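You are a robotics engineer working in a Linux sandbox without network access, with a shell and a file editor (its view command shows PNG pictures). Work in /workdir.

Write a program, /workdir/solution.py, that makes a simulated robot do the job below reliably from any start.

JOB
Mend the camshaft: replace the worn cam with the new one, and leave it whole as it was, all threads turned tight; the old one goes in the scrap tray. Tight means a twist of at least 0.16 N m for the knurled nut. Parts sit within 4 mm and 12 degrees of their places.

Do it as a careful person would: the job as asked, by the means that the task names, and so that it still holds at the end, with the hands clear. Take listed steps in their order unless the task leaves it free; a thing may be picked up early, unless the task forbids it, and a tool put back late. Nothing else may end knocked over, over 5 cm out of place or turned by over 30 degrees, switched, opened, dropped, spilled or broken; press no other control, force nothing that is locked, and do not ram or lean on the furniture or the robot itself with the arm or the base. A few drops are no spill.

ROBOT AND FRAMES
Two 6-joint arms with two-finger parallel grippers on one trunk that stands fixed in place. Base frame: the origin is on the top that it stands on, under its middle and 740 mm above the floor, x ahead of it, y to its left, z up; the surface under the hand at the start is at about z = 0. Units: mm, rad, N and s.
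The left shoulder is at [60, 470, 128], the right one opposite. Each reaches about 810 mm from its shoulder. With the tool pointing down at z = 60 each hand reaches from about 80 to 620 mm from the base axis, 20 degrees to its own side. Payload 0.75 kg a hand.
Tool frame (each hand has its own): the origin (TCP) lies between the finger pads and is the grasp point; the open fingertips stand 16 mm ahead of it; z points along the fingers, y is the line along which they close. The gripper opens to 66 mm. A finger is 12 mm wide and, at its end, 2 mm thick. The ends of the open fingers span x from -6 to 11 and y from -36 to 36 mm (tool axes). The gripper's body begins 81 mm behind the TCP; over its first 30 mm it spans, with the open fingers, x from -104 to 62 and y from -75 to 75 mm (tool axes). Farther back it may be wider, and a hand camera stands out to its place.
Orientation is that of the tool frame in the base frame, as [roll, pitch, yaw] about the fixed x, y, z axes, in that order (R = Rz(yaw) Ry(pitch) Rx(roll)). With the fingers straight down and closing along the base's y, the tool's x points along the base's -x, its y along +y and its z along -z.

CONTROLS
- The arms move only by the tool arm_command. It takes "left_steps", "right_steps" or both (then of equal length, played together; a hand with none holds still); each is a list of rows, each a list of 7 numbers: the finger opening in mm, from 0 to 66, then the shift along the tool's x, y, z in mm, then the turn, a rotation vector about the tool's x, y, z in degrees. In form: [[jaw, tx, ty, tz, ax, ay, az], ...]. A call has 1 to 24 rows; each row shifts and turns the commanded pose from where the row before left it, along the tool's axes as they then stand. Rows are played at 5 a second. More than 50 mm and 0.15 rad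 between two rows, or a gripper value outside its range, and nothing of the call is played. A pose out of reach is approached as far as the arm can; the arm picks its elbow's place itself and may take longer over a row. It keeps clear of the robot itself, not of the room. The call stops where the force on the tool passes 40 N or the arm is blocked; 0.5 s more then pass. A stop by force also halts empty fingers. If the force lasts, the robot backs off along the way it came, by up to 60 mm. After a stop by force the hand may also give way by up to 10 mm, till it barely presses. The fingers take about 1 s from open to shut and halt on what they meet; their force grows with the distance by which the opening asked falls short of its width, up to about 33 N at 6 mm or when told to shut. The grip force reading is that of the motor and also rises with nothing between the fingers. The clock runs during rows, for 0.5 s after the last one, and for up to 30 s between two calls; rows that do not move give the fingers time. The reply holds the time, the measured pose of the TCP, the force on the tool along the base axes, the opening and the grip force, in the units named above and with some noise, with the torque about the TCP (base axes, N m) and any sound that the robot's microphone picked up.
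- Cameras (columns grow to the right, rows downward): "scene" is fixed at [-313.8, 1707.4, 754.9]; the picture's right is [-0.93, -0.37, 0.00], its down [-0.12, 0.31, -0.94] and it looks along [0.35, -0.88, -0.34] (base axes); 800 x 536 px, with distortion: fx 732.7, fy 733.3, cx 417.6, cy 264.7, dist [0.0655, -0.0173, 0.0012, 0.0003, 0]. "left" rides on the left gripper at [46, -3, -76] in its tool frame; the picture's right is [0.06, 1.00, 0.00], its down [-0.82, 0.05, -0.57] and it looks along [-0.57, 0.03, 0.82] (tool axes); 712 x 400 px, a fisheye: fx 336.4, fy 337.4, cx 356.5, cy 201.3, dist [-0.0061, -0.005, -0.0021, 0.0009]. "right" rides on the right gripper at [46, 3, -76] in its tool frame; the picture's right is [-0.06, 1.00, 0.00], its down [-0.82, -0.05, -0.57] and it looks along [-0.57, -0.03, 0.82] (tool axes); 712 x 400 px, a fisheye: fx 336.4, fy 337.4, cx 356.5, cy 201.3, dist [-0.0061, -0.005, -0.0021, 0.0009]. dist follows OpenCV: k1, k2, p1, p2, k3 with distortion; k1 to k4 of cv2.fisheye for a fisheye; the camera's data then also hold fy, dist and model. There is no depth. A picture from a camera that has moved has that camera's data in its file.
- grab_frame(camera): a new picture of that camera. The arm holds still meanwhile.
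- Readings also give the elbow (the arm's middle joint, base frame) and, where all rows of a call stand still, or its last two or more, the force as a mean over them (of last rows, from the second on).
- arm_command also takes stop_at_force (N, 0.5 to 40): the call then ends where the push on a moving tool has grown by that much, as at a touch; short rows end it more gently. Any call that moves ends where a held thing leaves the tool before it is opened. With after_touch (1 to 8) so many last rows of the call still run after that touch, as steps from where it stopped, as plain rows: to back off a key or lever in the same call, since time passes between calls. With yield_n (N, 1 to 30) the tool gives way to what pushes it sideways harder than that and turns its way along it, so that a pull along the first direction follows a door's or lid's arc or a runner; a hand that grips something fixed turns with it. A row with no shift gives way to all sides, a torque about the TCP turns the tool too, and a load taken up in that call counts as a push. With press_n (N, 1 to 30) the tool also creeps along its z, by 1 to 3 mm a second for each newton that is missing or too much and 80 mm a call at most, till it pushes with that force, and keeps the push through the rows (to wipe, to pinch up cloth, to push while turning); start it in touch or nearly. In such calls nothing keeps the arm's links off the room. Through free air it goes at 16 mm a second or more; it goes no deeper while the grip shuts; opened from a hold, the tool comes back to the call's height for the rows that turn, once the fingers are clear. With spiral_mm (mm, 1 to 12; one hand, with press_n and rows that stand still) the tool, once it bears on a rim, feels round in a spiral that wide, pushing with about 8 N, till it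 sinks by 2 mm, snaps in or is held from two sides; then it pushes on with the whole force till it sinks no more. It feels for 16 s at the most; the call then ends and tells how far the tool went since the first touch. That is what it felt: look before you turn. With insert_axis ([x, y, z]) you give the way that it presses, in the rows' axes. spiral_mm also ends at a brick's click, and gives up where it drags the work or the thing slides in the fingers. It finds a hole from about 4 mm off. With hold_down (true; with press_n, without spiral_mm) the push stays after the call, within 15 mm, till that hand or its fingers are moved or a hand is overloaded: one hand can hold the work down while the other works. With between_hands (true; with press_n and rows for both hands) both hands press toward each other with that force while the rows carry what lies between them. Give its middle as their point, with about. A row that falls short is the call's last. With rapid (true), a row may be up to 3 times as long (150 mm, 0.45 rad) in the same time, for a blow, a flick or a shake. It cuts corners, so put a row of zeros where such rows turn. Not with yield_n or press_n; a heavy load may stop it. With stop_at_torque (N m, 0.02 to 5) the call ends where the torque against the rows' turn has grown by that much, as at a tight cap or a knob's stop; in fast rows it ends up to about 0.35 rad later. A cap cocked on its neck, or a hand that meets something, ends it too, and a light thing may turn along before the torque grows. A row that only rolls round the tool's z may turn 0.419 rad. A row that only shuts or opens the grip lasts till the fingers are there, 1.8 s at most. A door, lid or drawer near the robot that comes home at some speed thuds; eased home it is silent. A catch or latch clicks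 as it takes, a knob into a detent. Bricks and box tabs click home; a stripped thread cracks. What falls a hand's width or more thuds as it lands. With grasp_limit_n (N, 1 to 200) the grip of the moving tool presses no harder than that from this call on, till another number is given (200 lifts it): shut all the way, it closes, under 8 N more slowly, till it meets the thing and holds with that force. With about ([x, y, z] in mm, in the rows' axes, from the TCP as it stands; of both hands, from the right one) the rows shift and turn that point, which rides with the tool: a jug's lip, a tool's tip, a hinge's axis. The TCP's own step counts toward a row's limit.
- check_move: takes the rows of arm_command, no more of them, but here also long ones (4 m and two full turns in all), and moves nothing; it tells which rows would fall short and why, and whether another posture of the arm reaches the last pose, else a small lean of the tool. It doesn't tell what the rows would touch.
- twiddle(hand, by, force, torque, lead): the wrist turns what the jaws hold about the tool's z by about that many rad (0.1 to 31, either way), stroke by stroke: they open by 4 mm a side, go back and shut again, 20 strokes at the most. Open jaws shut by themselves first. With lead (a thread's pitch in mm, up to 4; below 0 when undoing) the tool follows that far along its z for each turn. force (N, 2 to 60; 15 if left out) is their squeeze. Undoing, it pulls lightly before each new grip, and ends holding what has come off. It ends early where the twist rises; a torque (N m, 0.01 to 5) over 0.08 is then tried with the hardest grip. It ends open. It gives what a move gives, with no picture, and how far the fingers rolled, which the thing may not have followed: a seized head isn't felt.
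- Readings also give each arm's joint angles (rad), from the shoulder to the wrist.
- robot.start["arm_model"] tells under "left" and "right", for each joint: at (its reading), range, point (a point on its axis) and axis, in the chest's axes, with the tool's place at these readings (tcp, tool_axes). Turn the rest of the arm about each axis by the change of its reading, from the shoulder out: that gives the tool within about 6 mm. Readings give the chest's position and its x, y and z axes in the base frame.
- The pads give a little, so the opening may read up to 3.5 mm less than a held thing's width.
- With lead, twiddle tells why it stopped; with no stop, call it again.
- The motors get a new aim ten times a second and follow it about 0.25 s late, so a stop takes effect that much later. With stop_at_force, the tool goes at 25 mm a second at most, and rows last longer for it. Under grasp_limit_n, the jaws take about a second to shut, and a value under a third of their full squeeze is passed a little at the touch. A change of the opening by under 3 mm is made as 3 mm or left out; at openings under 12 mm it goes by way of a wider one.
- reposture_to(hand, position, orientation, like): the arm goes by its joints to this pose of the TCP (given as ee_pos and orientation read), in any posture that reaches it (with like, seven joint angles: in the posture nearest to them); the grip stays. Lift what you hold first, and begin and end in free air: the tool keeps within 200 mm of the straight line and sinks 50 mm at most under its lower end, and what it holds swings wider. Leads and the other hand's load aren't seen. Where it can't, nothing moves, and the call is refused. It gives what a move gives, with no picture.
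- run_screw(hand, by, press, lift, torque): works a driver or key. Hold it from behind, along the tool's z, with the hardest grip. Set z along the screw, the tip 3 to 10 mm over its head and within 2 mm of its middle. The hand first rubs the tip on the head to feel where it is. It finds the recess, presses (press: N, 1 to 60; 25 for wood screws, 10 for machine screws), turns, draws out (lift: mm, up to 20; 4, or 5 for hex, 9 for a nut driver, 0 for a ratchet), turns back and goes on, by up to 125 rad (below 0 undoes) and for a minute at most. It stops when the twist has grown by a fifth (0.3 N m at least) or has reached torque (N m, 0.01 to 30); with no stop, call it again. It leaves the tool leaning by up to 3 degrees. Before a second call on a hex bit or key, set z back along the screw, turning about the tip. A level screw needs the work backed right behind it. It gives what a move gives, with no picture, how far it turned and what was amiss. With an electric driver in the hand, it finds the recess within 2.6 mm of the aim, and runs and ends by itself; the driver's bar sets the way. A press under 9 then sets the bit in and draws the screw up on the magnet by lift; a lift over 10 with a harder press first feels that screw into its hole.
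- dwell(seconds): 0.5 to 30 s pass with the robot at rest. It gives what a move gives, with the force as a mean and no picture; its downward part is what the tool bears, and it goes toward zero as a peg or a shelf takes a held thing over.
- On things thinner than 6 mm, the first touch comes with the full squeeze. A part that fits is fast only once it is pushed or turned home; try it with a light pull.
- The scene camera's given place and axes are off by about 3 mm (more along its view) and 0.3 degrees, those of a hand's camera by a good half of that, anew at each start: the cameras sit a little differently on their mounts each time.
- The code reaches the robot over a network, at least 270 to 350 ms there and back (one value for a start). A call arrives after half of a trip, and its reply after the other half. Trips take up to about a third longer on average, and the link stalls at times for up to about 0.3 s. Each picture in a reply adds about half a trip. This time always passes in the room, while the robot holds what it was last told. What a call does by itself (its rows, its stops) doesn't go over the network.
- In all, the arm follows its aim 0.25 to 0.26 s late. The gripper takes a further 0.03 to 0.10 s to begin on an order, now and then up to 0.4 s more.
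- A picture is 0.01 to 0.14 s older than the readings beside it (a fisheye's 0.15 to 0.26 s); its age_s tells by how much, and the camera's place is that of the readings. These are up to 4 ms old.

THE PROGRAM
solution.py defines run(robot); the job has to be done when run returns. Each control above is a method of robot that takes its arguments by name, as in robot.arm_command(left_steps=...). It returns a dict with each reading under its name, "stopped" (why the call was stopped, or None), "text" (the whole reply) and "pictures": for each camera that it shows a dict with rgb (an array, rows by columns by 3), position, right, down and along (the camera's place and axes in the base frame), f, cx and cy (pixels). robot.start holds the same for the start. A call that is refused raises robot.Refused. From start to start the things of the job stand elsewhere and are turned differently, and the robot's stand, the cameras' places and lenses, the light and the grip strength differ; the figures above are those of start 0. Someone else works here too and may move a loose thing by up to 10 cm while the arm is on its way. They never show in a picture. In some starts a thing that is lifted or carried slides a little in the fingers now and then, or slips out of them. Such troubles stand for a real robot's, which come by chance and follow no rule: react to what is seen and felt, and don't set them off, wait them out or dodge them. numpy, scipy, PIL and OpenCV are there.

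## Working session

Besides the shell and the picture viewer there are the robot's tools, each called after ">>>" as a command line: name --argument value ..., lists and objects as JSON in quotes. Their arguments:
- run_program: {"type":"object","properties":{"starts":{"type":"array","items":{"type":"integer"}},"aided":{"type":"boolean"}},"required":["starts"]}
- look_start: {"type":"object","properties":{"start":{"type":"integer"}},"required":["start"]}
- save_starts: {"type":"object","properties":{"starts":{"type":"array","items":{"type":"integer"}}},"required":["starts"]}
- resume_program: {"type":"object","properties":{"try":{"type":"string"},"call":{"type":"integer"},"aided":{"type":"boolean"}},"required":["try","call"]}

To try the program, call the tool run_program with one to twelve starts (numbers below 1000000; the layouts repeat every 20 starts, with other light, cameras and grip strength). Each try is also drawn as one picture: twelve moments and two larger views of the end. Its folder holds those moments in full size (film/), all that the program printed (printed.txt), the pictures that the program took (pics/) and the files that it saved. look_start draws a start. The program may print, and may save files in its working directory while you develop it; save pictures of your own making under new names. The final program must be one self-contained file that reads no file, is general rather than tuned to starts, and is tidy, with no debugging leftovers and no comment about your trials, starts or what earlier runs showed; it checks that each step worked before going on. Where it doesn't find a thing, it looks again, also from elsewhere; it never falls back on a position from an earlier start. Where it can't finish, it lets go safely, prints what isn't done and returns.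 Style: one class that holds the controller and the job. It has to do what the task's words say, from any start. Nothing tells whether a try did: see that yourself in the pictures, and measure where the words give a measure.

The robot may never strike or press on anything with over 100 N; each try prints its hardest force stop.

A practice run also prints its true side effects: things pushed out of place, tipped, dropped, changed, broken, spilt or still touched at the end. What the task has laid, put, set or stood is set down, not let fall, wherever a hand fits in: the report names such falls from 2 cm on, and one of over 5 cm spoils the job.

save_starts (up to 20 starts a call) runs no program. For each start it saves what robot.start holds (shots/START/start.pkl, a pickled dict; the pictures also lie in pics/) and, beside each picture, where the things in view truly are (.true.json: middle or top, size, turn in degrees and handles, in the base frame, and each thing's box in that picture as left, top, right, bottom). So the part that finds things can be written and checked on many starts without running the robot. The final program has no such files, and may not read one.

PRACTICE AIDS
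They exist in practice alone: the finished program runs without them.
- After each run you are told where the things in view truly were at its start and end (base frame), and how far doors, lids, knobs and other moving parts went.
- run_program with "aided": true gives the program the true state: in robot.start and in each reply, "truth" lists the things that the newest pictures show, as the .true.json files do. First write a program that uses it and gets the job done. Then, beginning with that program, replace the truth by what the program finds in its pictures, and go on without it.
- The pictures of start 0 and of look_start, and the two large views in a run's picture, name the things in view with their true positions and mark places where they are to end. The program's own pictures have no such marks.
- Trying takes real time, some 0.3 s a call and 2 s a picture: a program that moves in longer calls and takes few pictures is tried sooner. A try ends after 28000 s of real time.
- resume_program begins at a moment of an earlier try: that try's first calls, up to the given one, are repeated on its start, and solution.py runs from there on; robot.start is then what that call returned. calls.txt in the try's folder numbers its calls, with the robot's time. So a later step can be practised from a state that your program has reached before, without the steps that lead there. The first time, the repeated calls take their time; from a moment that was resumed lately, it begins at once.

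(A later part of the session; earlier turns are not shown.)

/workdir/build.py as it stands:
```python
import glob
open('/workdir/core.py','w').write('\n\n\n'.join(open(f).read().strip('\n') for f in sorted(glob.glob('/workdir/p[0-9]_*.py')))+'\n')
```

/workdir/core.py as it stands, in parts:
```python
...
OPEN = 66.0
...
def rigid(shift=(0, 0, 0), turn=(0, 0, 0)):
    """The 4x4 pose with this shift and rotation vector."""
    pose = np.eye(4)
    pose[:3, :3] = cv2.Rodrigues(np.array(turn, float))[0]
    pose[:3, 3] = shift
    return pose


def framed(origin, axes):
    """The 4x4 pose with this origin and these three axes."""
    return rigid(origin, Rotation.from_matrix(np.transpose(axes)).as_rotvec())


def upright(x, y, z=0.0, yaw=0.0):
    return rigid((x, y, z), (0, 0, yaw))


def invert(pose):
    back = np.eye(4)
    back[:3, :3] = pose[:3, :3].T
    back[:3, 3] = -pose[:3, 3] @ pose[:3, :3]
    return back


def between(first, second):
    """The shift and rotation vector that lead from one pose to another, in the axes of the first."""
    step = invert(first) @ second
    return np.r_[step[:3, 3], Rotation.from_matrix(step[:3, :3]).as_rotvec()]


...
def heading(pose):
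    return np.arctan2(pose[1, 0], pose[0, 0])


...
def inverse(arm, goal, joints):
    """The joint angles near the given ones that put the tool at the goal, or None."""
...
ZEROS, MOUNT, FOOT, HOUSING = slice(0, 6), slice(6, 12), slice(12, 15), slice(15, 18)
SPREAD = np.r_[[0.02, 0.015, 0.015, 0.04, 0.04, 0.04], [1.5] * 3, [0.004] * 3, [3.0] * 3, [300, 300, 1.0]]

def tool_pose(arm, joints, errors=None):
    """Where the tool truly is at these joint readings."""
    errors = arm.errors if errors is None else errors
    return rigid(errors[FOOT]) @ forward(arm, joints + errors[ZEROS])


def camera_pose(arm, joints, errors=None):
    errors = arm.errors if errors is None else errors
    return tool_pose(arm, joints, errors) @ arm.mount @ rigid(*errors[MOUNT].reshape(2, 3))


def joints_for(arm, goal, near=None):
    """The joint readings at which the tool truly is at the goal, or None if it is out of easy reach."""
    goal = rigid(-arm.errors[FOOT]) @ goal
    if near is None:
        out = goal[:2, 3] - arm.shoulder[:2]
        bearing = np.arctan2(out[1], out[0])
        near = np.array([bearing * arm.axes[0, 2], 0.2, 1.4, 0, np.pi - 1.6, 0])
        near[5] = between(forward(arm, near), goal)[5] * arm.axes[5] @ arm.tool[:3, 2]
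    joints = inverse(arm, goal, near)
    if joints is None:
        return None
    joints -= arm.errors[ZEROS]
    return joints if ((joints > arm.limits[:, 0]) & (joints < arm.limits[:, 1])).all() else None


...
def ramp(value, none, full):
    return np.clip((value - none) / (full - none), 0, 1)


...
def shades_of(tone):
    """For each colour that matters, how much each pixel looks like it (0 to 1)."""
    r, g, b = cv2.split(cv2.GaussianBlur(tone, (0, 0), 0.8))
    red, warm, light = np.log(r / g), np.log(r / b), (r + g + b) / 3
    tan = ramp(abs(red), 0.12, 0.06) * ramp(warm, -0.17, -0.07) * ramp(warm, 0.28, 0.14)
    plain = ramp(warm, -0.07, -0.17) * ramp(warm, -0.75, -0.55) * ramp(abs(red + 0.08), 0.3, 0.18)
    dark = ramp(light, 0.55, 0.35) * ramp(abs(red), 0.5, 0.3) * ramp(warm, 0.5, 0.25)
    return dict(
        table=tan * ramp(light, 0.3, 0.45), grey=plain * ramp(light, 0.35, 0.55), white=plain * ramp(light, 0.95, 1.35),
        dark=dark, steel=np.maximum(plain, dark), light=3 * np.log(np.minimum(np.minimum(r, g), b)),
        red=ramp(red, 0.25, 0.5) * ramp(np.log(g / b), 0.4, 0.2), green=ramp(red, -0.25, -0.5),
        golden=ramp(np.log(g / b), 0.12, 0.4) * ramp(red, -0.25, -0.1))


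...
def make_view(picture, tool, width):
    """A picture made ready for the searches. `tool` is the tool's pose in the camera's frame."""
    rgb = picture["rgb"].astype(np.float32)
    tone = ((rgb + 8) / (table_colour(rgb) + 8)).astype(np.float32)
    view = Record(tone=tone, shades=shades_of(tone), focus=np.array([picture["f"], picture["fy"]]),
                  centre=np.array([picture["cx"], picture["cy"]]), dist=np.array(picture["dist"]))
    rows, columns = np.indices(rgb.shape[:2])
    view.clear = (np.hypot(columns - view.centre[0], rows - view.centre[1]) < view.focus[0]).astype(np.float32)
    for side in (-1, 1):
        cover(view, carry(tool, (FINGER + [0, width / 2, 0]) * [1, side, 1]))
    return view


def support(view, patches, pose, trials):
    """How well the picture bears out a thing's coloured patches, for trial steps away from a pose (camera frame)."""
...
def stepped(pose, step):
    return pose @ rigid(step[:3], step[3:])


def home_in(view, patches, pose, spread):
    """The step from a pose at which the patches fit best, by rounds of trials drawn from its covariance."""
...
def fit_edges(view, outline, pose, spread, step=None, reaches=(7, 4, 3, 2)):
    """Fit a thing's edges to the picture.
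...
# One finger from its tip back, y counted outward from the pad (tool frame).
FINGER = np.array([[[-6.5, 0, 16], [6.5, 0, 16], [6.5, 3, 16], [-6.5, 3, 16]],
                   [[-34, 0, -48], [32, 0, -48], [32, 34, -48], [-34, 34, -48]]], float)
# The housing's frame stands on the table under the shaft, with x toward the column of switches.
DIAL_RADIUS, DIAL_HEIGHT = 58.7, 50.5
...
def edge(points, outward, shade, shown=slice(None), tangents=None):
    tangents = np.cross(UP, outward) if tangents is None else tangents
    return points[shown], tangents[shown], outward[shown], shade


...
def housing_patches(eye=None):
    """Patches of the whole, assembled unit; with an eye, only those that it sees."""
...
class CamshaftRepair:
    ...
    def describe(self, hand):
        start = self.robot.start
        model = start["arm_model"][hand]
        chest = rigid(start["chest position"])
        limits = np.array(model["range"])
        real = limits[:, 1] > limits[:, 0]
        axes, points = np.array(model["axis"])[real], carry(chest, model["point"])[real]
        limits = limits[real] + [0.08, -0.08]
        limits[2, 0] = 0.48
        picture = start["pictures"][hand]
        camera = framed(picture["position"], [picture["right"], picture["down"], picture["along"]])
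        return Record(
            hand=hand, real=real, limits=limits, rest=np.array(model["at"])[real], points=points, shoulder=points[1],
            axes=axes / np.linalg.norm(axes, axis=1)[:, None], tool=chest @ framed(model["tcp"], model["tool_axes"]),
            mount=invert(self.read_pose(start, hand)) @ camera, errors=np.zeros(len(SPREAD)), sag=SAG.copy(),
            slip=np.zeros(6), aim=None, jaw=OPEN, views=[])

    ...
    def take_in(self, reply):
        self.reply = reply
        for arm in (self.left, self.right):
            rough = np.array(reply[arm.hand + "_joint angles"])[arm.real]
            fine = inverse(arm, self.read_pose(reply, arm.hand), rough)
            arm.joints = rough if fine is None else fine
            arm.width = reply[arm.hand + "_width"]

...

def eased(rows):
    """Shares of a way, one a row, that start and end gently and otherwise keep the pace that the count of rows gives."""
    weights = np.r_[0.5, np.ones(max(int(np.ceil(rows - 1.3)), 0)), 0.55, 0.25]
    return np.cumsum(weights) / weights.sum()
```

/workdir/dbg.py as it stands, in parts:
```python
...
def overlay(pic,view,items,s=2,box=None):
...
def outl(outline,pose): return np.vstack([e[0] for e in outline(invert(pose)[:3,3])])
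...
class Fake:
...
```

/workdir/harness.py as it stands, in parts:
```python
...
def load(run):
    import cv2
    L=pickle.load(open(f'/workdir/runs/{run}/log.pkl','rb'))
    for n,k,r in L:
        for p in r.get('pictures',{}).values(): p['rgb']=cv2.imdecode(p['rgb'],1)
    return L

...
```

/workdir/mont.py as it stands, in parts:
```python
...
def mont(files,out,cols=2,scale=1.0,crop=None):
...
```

View /workdir/v/a.jpg

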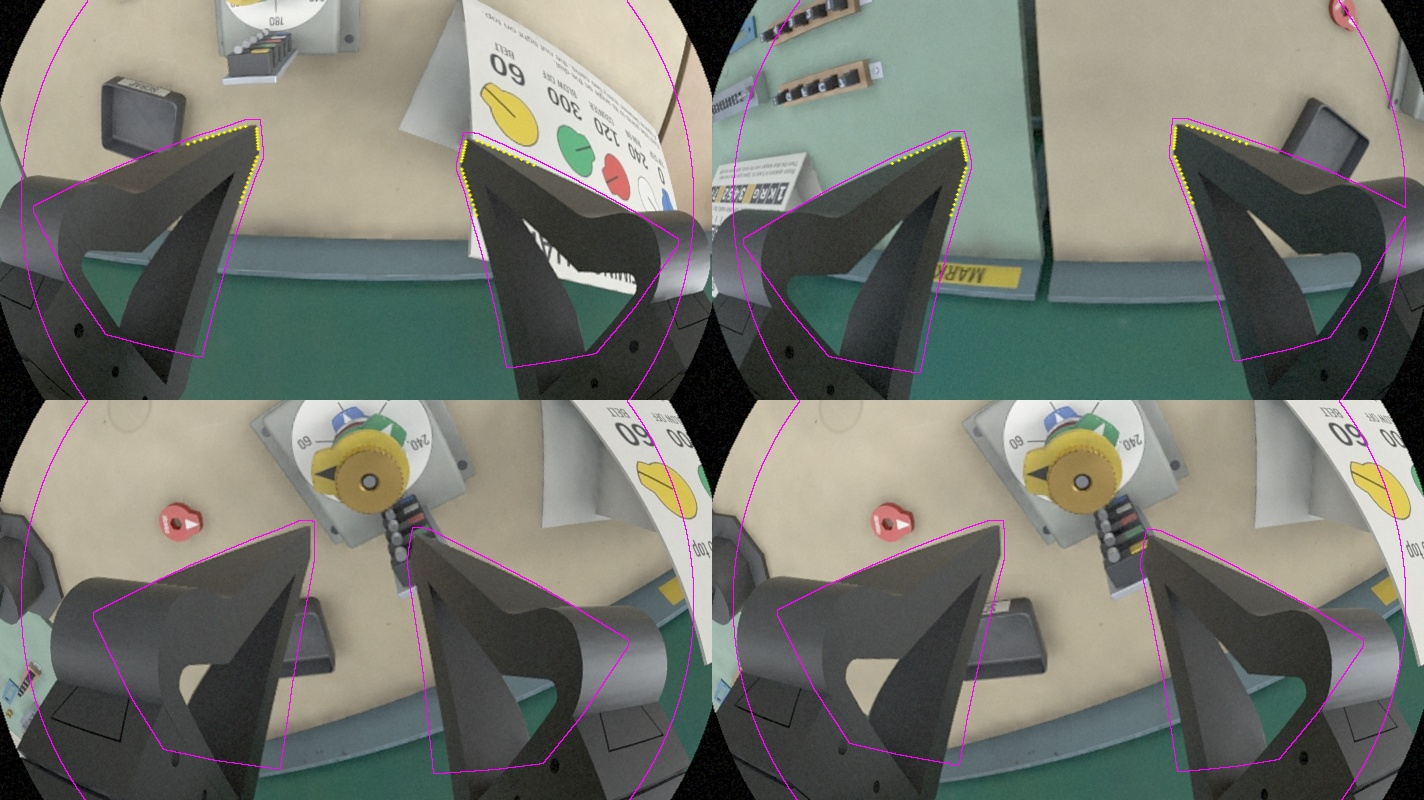

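```bash
cd /workdir; python3 - <<'E'
s=open('p4_shapes.py').read()
a=s.index("FINGER = "); b=s.index("# The housing's frame")
s=s[:a]+'''FINGER = np.array([[[-1.6, 0, 16], [8.4, 0, 16], [8.4, 2, 16], [-1.6, 2, 16]],
                   [[-19, 0, -76], [28, 0, -76], [28, 55, -76], [-19, 55, -76]]], float)
'''+s[b:]
s+='''

def finger_outline(eye):
    """The tips of the open fingers and the flanks next to them (tool frame)."""
    back, edges = np.linspace(2, 22, 11)[:, None], []
    far, near, outer = FINGER[0, :3] + [0, OPEN / 2, 0]
    for side in ([1, 1, 1], [1, -1, 1]):
        for points, outward in ((np.linspace(far, near, 10)[1:-1], [0, -1, 0]),
                                (far + back * [-0.18, 0, -1], [-1, -1, 0]), (outer + back * [0.17, 0.5, -1], [1, 0, 0])):
            edges.append(edge(points * side, np.tile(outward, (len(points), 1)) * side, "dark",
                              tangents=np.gradient(points, axis=0) * side))
    return edges
'''
open('p4_shapes.py','w').write(s)
s=open('p3_vision.py').read()
s=s.replace("< view.focus[0]).astype","< 1.03 * view.focus[0]).astype").replace("green=ramp(red, -0.25, -0.5),","green=ramp(red, -0.25, -0.5) * ramp(np.log(g / b), -0.2, -0.05),")
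open('p3_vision.py','w').write(s)
s=open('p2_arms.py').read()
s=s.rstrip()+'''


def housing_pose(errors):
    x, y, yaw = errors[HOUSING]
    return upright(x, y, 0, yaw)


def expect(arm, predict):
    """The pose that `predict` gives for the arm's errors as they are known, and its covariance."""
    pose = predict(arm.errors)
    slopes = np.transpose([between(pose, predict(arm.errors + nudge)) / nudge.sum() for nudge in np.diag(SPREAD * 1e-4)])
    return pose, slopes @ arm.covariance @ slopes.T + PLAY


def calibrate(arm, predict, fit):
    """Take in one more sighting and estimate the arm's errors anew from all of them."""
    doubt = np.linalg.inv(fit.knowledge + np.linalg.inv(PLAY) * 1e-6) + PLAY
    arm.sightings.append((predict, fit.pose, np.linalg.cholesky(np.linalg.inv(doubt)).T))

    def misses(errors):
        return np.concatenate([errors / SPREAD] + [weight @ between(seen, predict(errors))
                                                   for predict, seen, weight in arm.sightings])

    solution = least_squares(misses, arm.errors, x_scale=SPREAD, loss="soft_l1", f_scale=3, max_nfev=6)
    arm.errors, arm.covariance = solution.x, np.linalg.inv(solution.jac.T @ solution.jac)
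'''
s=s.replace("\n\ndef tool_pose","PLAY = np.diag([0.25] * 3 + [0.002] * 3) ** 2\n\n\ndef tool_pose",1).replace("1.0]]\n\nPLAY","1.0]]\nPLAY")
open('p2_arms.py','w').write(s)
s=open('p5_ctrl.py').read()
s=s.replace("slip=np.zeros(6), aim=None, jaw=OPEN, views=[])","covariance=np.diag(SPREAD ** 2), sightings=[], knows_housing=False, slip=np.zeros(6), aim=None, jaw=OPEN,\n            views=[])")
i=s.index("def eased"); open('p2_arms.py','a').write("\n\n"+s[i:]); s=s[:i].rstrip()+'\n'
open('p5_ctrl.py','w').write(s)
E
cat > p6_see.py <<'E'
    # ------------------------------------------------------------ seeing

    def look(self, arm):
        picture = self.robot.grab_frame(camera=arm.hand)["pictures"][arm.hand]
        view = make_view(picture, invert(mount_pose(arm, arm.errors)), arm.width)
        given = framed(picture["position"], [picture["right"], picture["down"], picture["along"]])
        joints = inverse(arm, given @ invert(arm.mount), arm.joints)
        view.joints = arm.joints if joints is None else joints
        return view

    @staticmethod
    def sight_fingers(arm, view):
        """Learn from the open fingers how the camera sits on the hand."""
        def predict(errors):
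            return invert(mount_pose(arm, errors))

        whole = Record(**{**vars(view), "clear": np.ones_like(view.clear)})
        fit = fit_edges(whole, finger_outline, *expect(arm, predict), reaches=(14, 8, 4, 2))
        if fit.share > 0.7:
            calibrate(arm, predict, fit)
        return fit

    @staticmethod
    def sight_housing(arm, view):
        """Find the housing in a view and learn from it where the hand truly is. Tells whether it was seen."""
        joints = view.joints

        def predict(errors):
            return invert(camera_pose(arm, joints, errors)) @ housing_pose(errors)

        pose, spread = expect(arm, predict)
        poses = [pose]
        if not arm.knows_housing:
            world = invert(camera_pose(arm, joints))
            poses = [world @ guess for guess in housing_guesses(view, world)]
            spread = np.diag([8, 8, 12, 0.05, 0.05, 0.1]) ** 2
        fits = []
        for pose in poses:
            rough = np.sqrt(np.trace(spread[:3, :3])) > 2
            step = home_in(view, housing_patches(invert(pose)[:3, 3]), pose, spread) if rough else None
            fits.append(fit_edges(view, housing_outline, pose, spread, step))
        fit = max(fits, key=lambda fit: fit.good)
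        fit.ok = fit.share > 0.6 and fit.good > 45
        if not fit.ok:
            return fit
        if not arm.knows_housing:
            found = camera_pose(arm, joints) @ fit.pose
            arm.errors[HOUSING], arm.knows_housing = (*found[:2, 3], heading(found)), True
        calibrate(arm, predict, fit)
        return fit
E
cat >> p4_shapes.py <<'E'


def shifts(extent, spacing, turns=(0.0,)):
    """Trial steps over a level square, each with these turns about the upright."""
    line = np.arange(-extent, extent + 0.01, spacing)
    x, y, turn = (values.ravel() for values in np.meshgrid(line, line, turns))
    return np.c_[x, y, np.zeros((len(x), 3)), turn]


def peaks(trials, scores, apart, count):
    """The best trials that lie well apart."""
    chosen, scores = [], scores.copy()
    for _ in range(count):
        chosen.append(trials[np.argmax(scores)])
        scores[np.linalg.norm(trials[:, :2] - chosen[-1][:2], axis=1) < apart] = -np.inf
    return chosen


def housing_guesses(view, world):
    """Likely poses of the housing on the table, which has the pose `world` in the camera's frame."""
    middle, patches, guesses = upright(250, 0), housing_patches(), []
    trials = shifts(400, 8)
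    scores = support(view, patches[:3] + patches[-1:], world @ middle, trials)
    for step in peaks(trials, scores, 60, 3):
        place, trials = stepped(middle, step), shifts(12, 6, np.radians(np.arange(-180, 180, 8)))
        scores = support(view, patches, world @ place, trials)
        guesses.append(stepped(place, trials[np.argmax(scores)]))
    return guesses
E
python3 - <<'E'
s=open('/workdir/p2_arms.py').read()
a=s.index("def camera_pose"); b=s.index("def joints_for")
s=s[:a]+'''def mount_pose(arm, errors):
    return stepped(arm.mount, errors[MOUNT])


def camera_pose(arm, joints, errors=None):
    errors = arm.errors if errors is None else errors
    return tool_pose(arm, joints, errors) @ mount_pose(arm, errors)


'''+s[b:]
open('/workdir/p2_arms.py','w').write(s)
open('/workdir/build.py','w').write('''import glob
out=''
for f in sorted(glob.glob('/workdir/p[0-9]_*.py')):
    t=open(f).read().strip('\\n'); out+=('' if not out else '\\n\\n' if t.startswith(' ') else '\\n\\n\\n')+t
open('/workdir/core.py','w').write(out+'\\n')
''')
E
python3 build.py
cat > t.py <<'E'
from dbg import *
from harness import load
import pickle,time,sys
ims=[]; LAY=pickle.load(open('layouts.pkl','rb'))
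for run in sys.argv[1:]:
    L=load(run); F=Fake(L[0][2]); j=CamshaftRepair(F); print(run,LAY[int(run.split('start')[1])%20]['cam switch housing']['centre'])
    for n,k,r in L:
        if n!='grab_frame':
            j.take_in(r); continue
        a=getattr(j,k['camera']); p=r['pictures'][a.hand]; t=time.time(); F.grab_frame=lambda camera:r
        v=j.look(a)
        if len(a.sightings)==0: f=j.sight_fingers(a,v); print('fingers',f.share,f.step); v=j.look(a)
        f=j.sight_housing(a,v); print(a.hand,f.ok,f.good,'%.2f'%f.share,f.step[:3],np.degrees(f.step[3:]),a.errors[15:17],'%.1f %.1fs'%(np.degrees(a.errors[17]),time.time()-t))
        ims.append(overlay(p,v,[(f.pose,outl(housing_outline,f.pose),(0,255,255) if f.ok else (0,0,255))],1.3,(f.pose@rigid([0,0,80]),300,260)))
    for a in (j.left,j.right):
        print(np.degrees(a.errors[:6]),a.errors[6:9],np.degrees(a.errors[9:12]),a.errors[12:15])
        for pr,seen,w in a.sightings: b=between(seen,pr(a.errors)); print('   ',b[:3],np.degrees(b[3:]),'%.1f'%np.linalg.norm(w@b))
mont(ims[:16],'v/a.jpg',4)
E
python3 t.py 010_start28
```

```text
010_start28 [157.0, 40.0, 85.0]
fingers 0.95 [ 2.32 -1.16 -0.46 -0.   -0.    0.  ]
left True 115 0.89 [-6.28  2.5   7.54] [-1.62  1.2  12.57] [134.11  26.41] 0.6 0.3s
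fingers 0.9166666666666666 [ 1.93  0.62 -0.95  0.   -0.   -0.  ]
right True 99 0.90 [ -2.92   2.83 -14.32] [-2.96 -2.2  21.74] [127.76  45.18] 2.8 0.3s
right True 81 0.85 [ 2.6  -1.78  5.97] [ 0.03  0.25 -0.26] [135.08  36.55] 2.4 0.1s
right True 73 0.95 [ 1.47  2.6  -1.04] [-0.51  0.01 -0.09] [135.72  46.17] 1.9 0.1s
right True 121 0.96 [-0.78  1.89  2.44] [ 0.29 -0.01  0.19] [144.93  46.81] 1.3 0.1s
right False 0 0.00 [ 0.  0. -0.] [ 0.  0. -0.] [144.93  46.81] 1.3 0.1s
left True 102 0.85 [-1.02  1.91  2.16] [-1.59  1.41  0.16] [137.3   40.18] 1.4 0.1s
left True 86 0.95 [-0.72 -0.46 -1.08] [-0.11  1.27  0.05] [144.42  42.09] 1.5 0.1s
left True 86 0.88 [-0.77  2.39  0.93] [-0.14  0.53 -0.07] [144.29  44.51] 1.5 0.1s
left True 64 0.96 [0.02 0.1  0.54] [ 0.12  0.38 -0.05] [147.13  41.45] 1.1 0.1s
left True 82 0.88 [-0.11  0.28  0.64] [-0.08  0.21  0.02] [147.48  41.5 ] 1.2 0.1s
left True 72 0.82 [-0.1   0.08  0.36] [-0.08  0.18 -0.06] [147.76  41.6 ] 1.1 0.1s
left True 51 0.89 [-0.32 -0.09  0.25] [-0.11  0.17 -0.03] [147.98  41.63] 1.1 0.1s
left True 50 0.91 [ 0.35 -0.49  0.26] [-0.03  0.06  0.01] [147.95  41.82] 1.1 0.2s
left True 57 0.78 [ 0.1  -5.87  2.15] [ 0.19  0.15 -0.05] [147.53  43.47] 1.1 0.2s
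[ 0.02  0.12  0.58 -2.14  0.31 -0.33] [1.24 1.22 1.35] [-0.   -0.05 -0.19] [-0.01 -0.    2.2 ]
    [-0.6  -0.08  0.06] [-0.08  0.09 -0.09] 2.4
    [-0.28  1.14  1.96] [-0.25 -0.05  0.06] 3.6
    [0.78 1.09 3.51] [-0.13  0.02  0.17] 6.9
    [-0.26  0.74  1.8 ] [-0.26  0.04 -0.12] 4.4
    [ 0.01 -0.47 -0.21] [ 0.07 -0.08 -0.04] 2.0
    [ 0.12 -0.75  0.17] [-0.09 -0.04 -0.05] 2.1
    [ 0.15 -0.31 -0.17] [ 0.09 -0.04 -0.03] 1.4
    [-0.01 -0.22 -0.08] [ 0.04 -0.04  0.02] 1.0
    [ 0.19 -0.23 -0.05] [ 0.05 -0.11  0.01] 1.4
    [-0.46  0.69  0.71] [ 0.01 -0.06 -0.03] 2.2
    [-0.41  1.95 -1.2 ] [-0.16 -0.17  0.04] 7.9
[-0.   -0.16 -0.09  2.27 -2.22  1.36] [-0.5   1.08  1.97] [-0.06 -0.01  0.25] [ 0.   -0.    0.19]
    [ 0.12 -0.01  0.01] [-0.06  0.11  0.03] 0.7
    [-1.07 -0.02  1.25] [0.08 0.77 0.35] 5.6
    [-0.49  0.12 -0.35] [-0.02  0.75  0.3 ] 2.3
    [-1.83  0.31 -1.13] [-0.41  0.73  0.29] 3.7
    [-1.8  -0.59  0.29] [-0.03  0.57  0.23] 5.0
```

View /workdir/v/a.jpg

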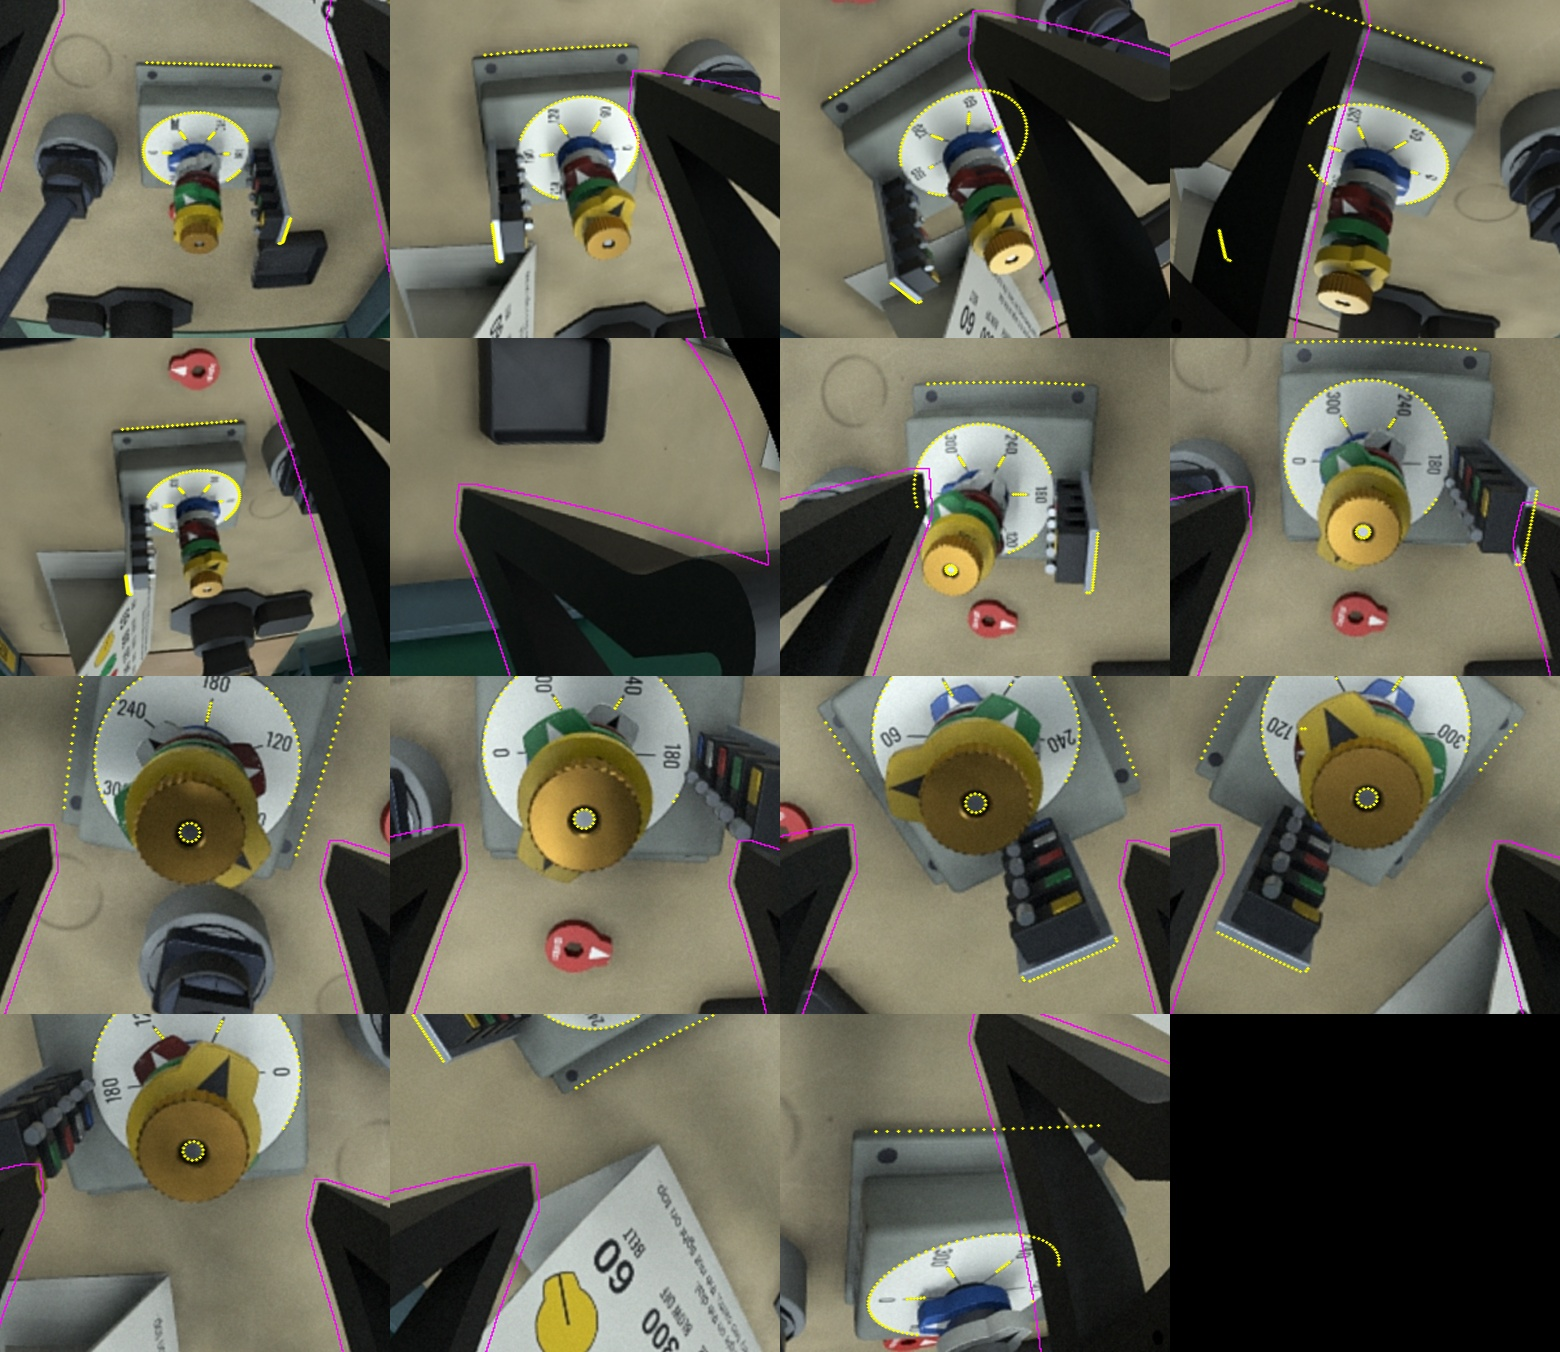

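```bash
cd /workdir; python3 - <<'E'
s=open('p2_arms.py').read()
a=s.index("def expect"); b=s.index("def eased")
s=s[:a]+'''def linearised(predict, errors):
    """The pose that `predict` gives for an arm's errors, and how it moves with each of them."""
    pose = predict(errors)
    return pose, np.transpose([between(pose, predict(errors + nudge)) / nudge.sum() for nudge in np.diag(SPREAD * 1e-4)])


def expect(arm, predict):
    """The pose that `predict` gives for the arm's errors as they are known, and its covariance."""
    pose, slopes = linearised(predict, arm.errors)
    return pose, slopes @ arm.covariance @ slopes.T + PLAY


def calibrate(arm, predict, fit):
    """Take in one more sighting and estimate the arm's errors anew from all of them."""
    doubt = np.linalg.inv(fit.knowledge + np.linalg.inv(PLAY) * 1e-6) + PLAY
    arm.sightings.append((predict, fit.pose, np.linalg.inv(doubt)))
    for turn in range(3):
        knowledge, pull = np.diag(SPREAD ** -2.0), -arm.errors / SPREAD ** 2
        for predict, seen, weight in arm.sightings:
            pose, slopes = linearised(predict, arm.errors)
            miss = between(pose, seen)
            trust = 1 / max(1.0, np.sqrt(miss @ weight @ miss) / 4) if turn else 1.0
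            knowledge += trust * slopes.T @ weight @ slopes
            pull += trust * slopes.T @ weight @ miss
        arm.covariance = np.linalg.inv(knowledge)
        arm.errors = arm.errors + arm.covariance @ pull


'''+s[b:]
open('p2_arms.py','w').write(s)
s=open('t.py').read()
s=s.replace("np.linalg.norm(w@b)","np.sqrt(b@w@b)").replace("; print(a.hand,f.ok","; V and print(a.hand,f.ok").replace("ims=[];","ims=[]; V=0;")
open('t.py','w').write(s)
E
python3 build.py; python3 t.py 010_start28 010_start20 010_start25 010_start33
```

```text
010_start28 [157.0, 40.0, 85.0]
fingers 0.95 [ 2.32 -1.16 -0.46 -0.   -0.    0.  ]
fingers 0.9166666666666666 [ 1.93  0.62 -0.95  0.   -0.   -0.  ]
[ 0.02  0.08  0.97 -2.08  0.03 -0.3 ] [1.11 1.26 1.29] [ 0.06 -0.01 -0.18] [-0.01 -0.    4.6 ]
    [-0.69 -0.01  0.08] [-0.04  0.02 -0.07] 2.7
    [-0.35  1.1   1.96] [-0.33 -0.07 -0.  ] 3.7
    [0.93 0.89 2.8 ] [-0.15 -0.04  0.14] 5.8
    [0.12 0.56 1.71] [-0.26 -0.14  0.13] 3.6
    [-0.42 -0.63  0.62] [0.04 0.17 0.02] 2.7
    [ 0.18 -0.61 -0.03] [-0.02 -0.08  0.03] 1.7
    [-0.09 -0.33 -0.12] [ 0.09  0.03 -0.05] 1.6
    [-0.33 -0.46 -0.01] [-0.    0.05  0.03] 1.6
    [ 0.43 -0.46 -0.16] [ 0.01 -0.18  0.04] 2.4
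    [-0.37  0.91  0.72] [-0.01 -0.09 -0.  ] 2.9
    [-0.63  1.36 -1.11] [-0.14 -0.22  0.01] 6.8
[ 0.02 -0.19  0.2   2.2  -2.25  1.4 ] [-0.9   1.02  1.94] [-0.14  0.16  0.28] [-0.01 -0.    2.22]
    [0.15 0.14 0.06] [0.09 0.21 0.1 ] 1.0
    [-0.27  0.21  0.62] [0.2  0.57 0.3 ] 3.7
    [-0.27  0.29 -0.83] [0.   0.58 0.27] 2.3
    [-0.66  0.18  0.26] [0.1  0.41 0.08] 2.3
    [-0.15 -0.49 -0.18] [0.05 0.21 0.01] 2.1
010_start20 [257.0, 90.0, 85.0]
fingers 0.95 [ 0.27 -1.09 -3.18 -0.   -0.    0.  ]
fingers 0.8833333333333333 [ 4.36 -0.67 -1.38  0.    0.   -0.  ]
[ 0.03  0.61 -1.43 -1.76 -1.06 -1.57] [ 0.71 -1.69  2.54] [-0.    0.06 -0.03] [-0.03 -0.01 -0.52]
    [-0.24  0.29  0.13] [0.1  0.19 0.04] 1.5
    [0.07 0.07 0.46] [-0.04 -0.01  0.09] 1.3
    [-0.39 -0.27  0.78] [-0.07 -0.12  0.01] 2.7
    [ 0.31 -0.03  0.04] [-0.08  0.01  0.08] 1.3
    [ 0.17 -0.09  0.02] [-0.04 -0.07 -0.03] 0.8
    [-0.19  0.19 -0.25] [ 0.03 -0.01 -0.1 ] 1.4
    [-0.02 -0.03 -0.36] [0.04 0.04 0.05] 1.3
    [ 0.2  -0.15 -0.12] [ 0.03 -0.   -0.03] 1.1
    [-0.05  0.25  0.18] [-0.03  0.04 -0.02] 1.0
[-0.04  0.37 -1.   -3.4   4.38  0.1 ] [0.71 2.56 3.42] [-0.1   0.15  0.15] [-0.02 -0.01  7.78]
    [-0.11 -0.03  0.14] [-0.03  0.11  0.01] 0.7
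    [-1.32  2.    0.42] [ 1.34  1.32 -0.79] 5.5
    [-0.19  0.22  0.37] [ 0.08  0.23 -0.29] 0.8
010_start25 [257.0, -10.0, 85.0]
fingers 1.0 [-1.55 -1.03 -1.1   0.   -0.    0.  ]
fingers 0.9333333333333333 [ 2.01  2.68  0.12  0.   -0.   -0.  ]
[ 0.03 -0.48  0.39  1.53 -0.24  0.82] [ 0.96 -2.16 -0.49] [ 0.21  0.11 -0.02] [-0.02  0.    0.6 ]
    [-0.83  0.03  0.09] [ 0.07 -0.01  0.02] 3.3
    [-0.44  1.44  1.97] [-0.65 -0.31  0.11] 3.7
    [-0.32  1.74  2.39] [ 0.09 -0.02  0.14] 3.1
    [0.38 0.11 1.77] [-0.28 -0.02  0.13] 3.5
    [-0.12 -0.37 -0.22] [-0.01  0.13 -0.04] 1.7
    [ 0.16 -0.11  0.07] [-0.08 -0.01  0.04] 0.7
    [-0.04 -0.15 -0.15] [-0.03 -0.06 -0.04] 0.9
    [-0.11 -0.19 -0.47] [ 0.15 -0.1   0.08] 2.5
    [-0.06 -0.32  0.01] [ 0.15  0.01 -0.01] 1.8
    [0.15 0.38 0.15] [-0.05  0.13 -0.02] 1.8
[ 0.03 -0.55  0.39  2.59  2.78  1.87] [-2.86  1.76  1.14] [-0.05  0.26  0.25] [-0.02 -0.    0.61]
    [ 0.   -0.12  0.01] [0.33 0.07 0.13] 1.3
    [0.3  0.04 0.48] [ 0.18 -0.25 -0.08] 0.9
    [ 0.01  0.18 -0.29] [-0.17  0.06  0.01] 0.8
    [ 0.06 -0.27  0.09] [-0.03 -0.06 -0.02] 0.4
    [-0.16 -0.12 -0.03] [-0.02 -0.   -0.07] 0.7
    [ 0.28  0.11 -0.1 ] [-0.01  0.04 -0.03] 0.6
010_start33 [357.0, 40.0, 85.0]
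fingers 0.9666666666666667 [-1.21 -0.73  1.41 -0.   -0.    0.  ]
fingers 0.95 [-0.51  1.49 -0.11 -0.   -0.   -0.  ]
[ 0.04 -0.06  0.12  2.3   0.3  -1.45] [ 0.46 -0.08 -1.93] [ 0.16  0.03 -0.14] [-0.03 -0.    3.71]
    [-0.21  0.31 -0.01] [ 0.01 -0.01 -0.03] 1.5
    [-1.61  0.71  1.07] [ 0.75  0.29 -0.05] 4.5
    [0.09 0.49 0.92] [-0.1   0.01  0.05] 2.5
    [ 0.15 -0.48 -0.5 ] [-0.16  0.02 -0.  ] 2.7
    [0.17 0.15 0.11] [ 0.01 -0.04 -0.05] 0.8
    [-0.11 -0.16 -0.19] [ 0.01 -0.02 -0.06] 1.1
    [-0.02 -0.25 -0.01] [ 0.06 -0.    0.01] 1.1
    [-0.03 -0.42  0.02] [ 0.04  0.05 -0.04] 1.5
    [0.21 0.91 0.16] [-0.05  0.14  0.06] 3.4
[ 0.04 -0.12 -0.54 -2.94 -0.56 -0.73] [-1.82 -0.18 -0.13] [0.15 0.22 0.06] [-0.04 -0.   -3.48]
    [-0.01 -0.04 -0.02] [0.27 0.01 0.08] 0.9
    [-0.99 -0.04  0.01] [-0.09  0.78  0.35] 1.6
    [-0.1   0.21 -0.13] [-0.1   0.23  0.09] 0.9
    [ 0.12 -0.49  0.38] [-0.    0.38  0.06] 1.8
    [-0.35 -0.23 -0.24] [-0.04  0.19  0.05] 1.2
    [ 0.14  0.1  -0.23] [ 0.03  0.02 -0.03] 0.5
```

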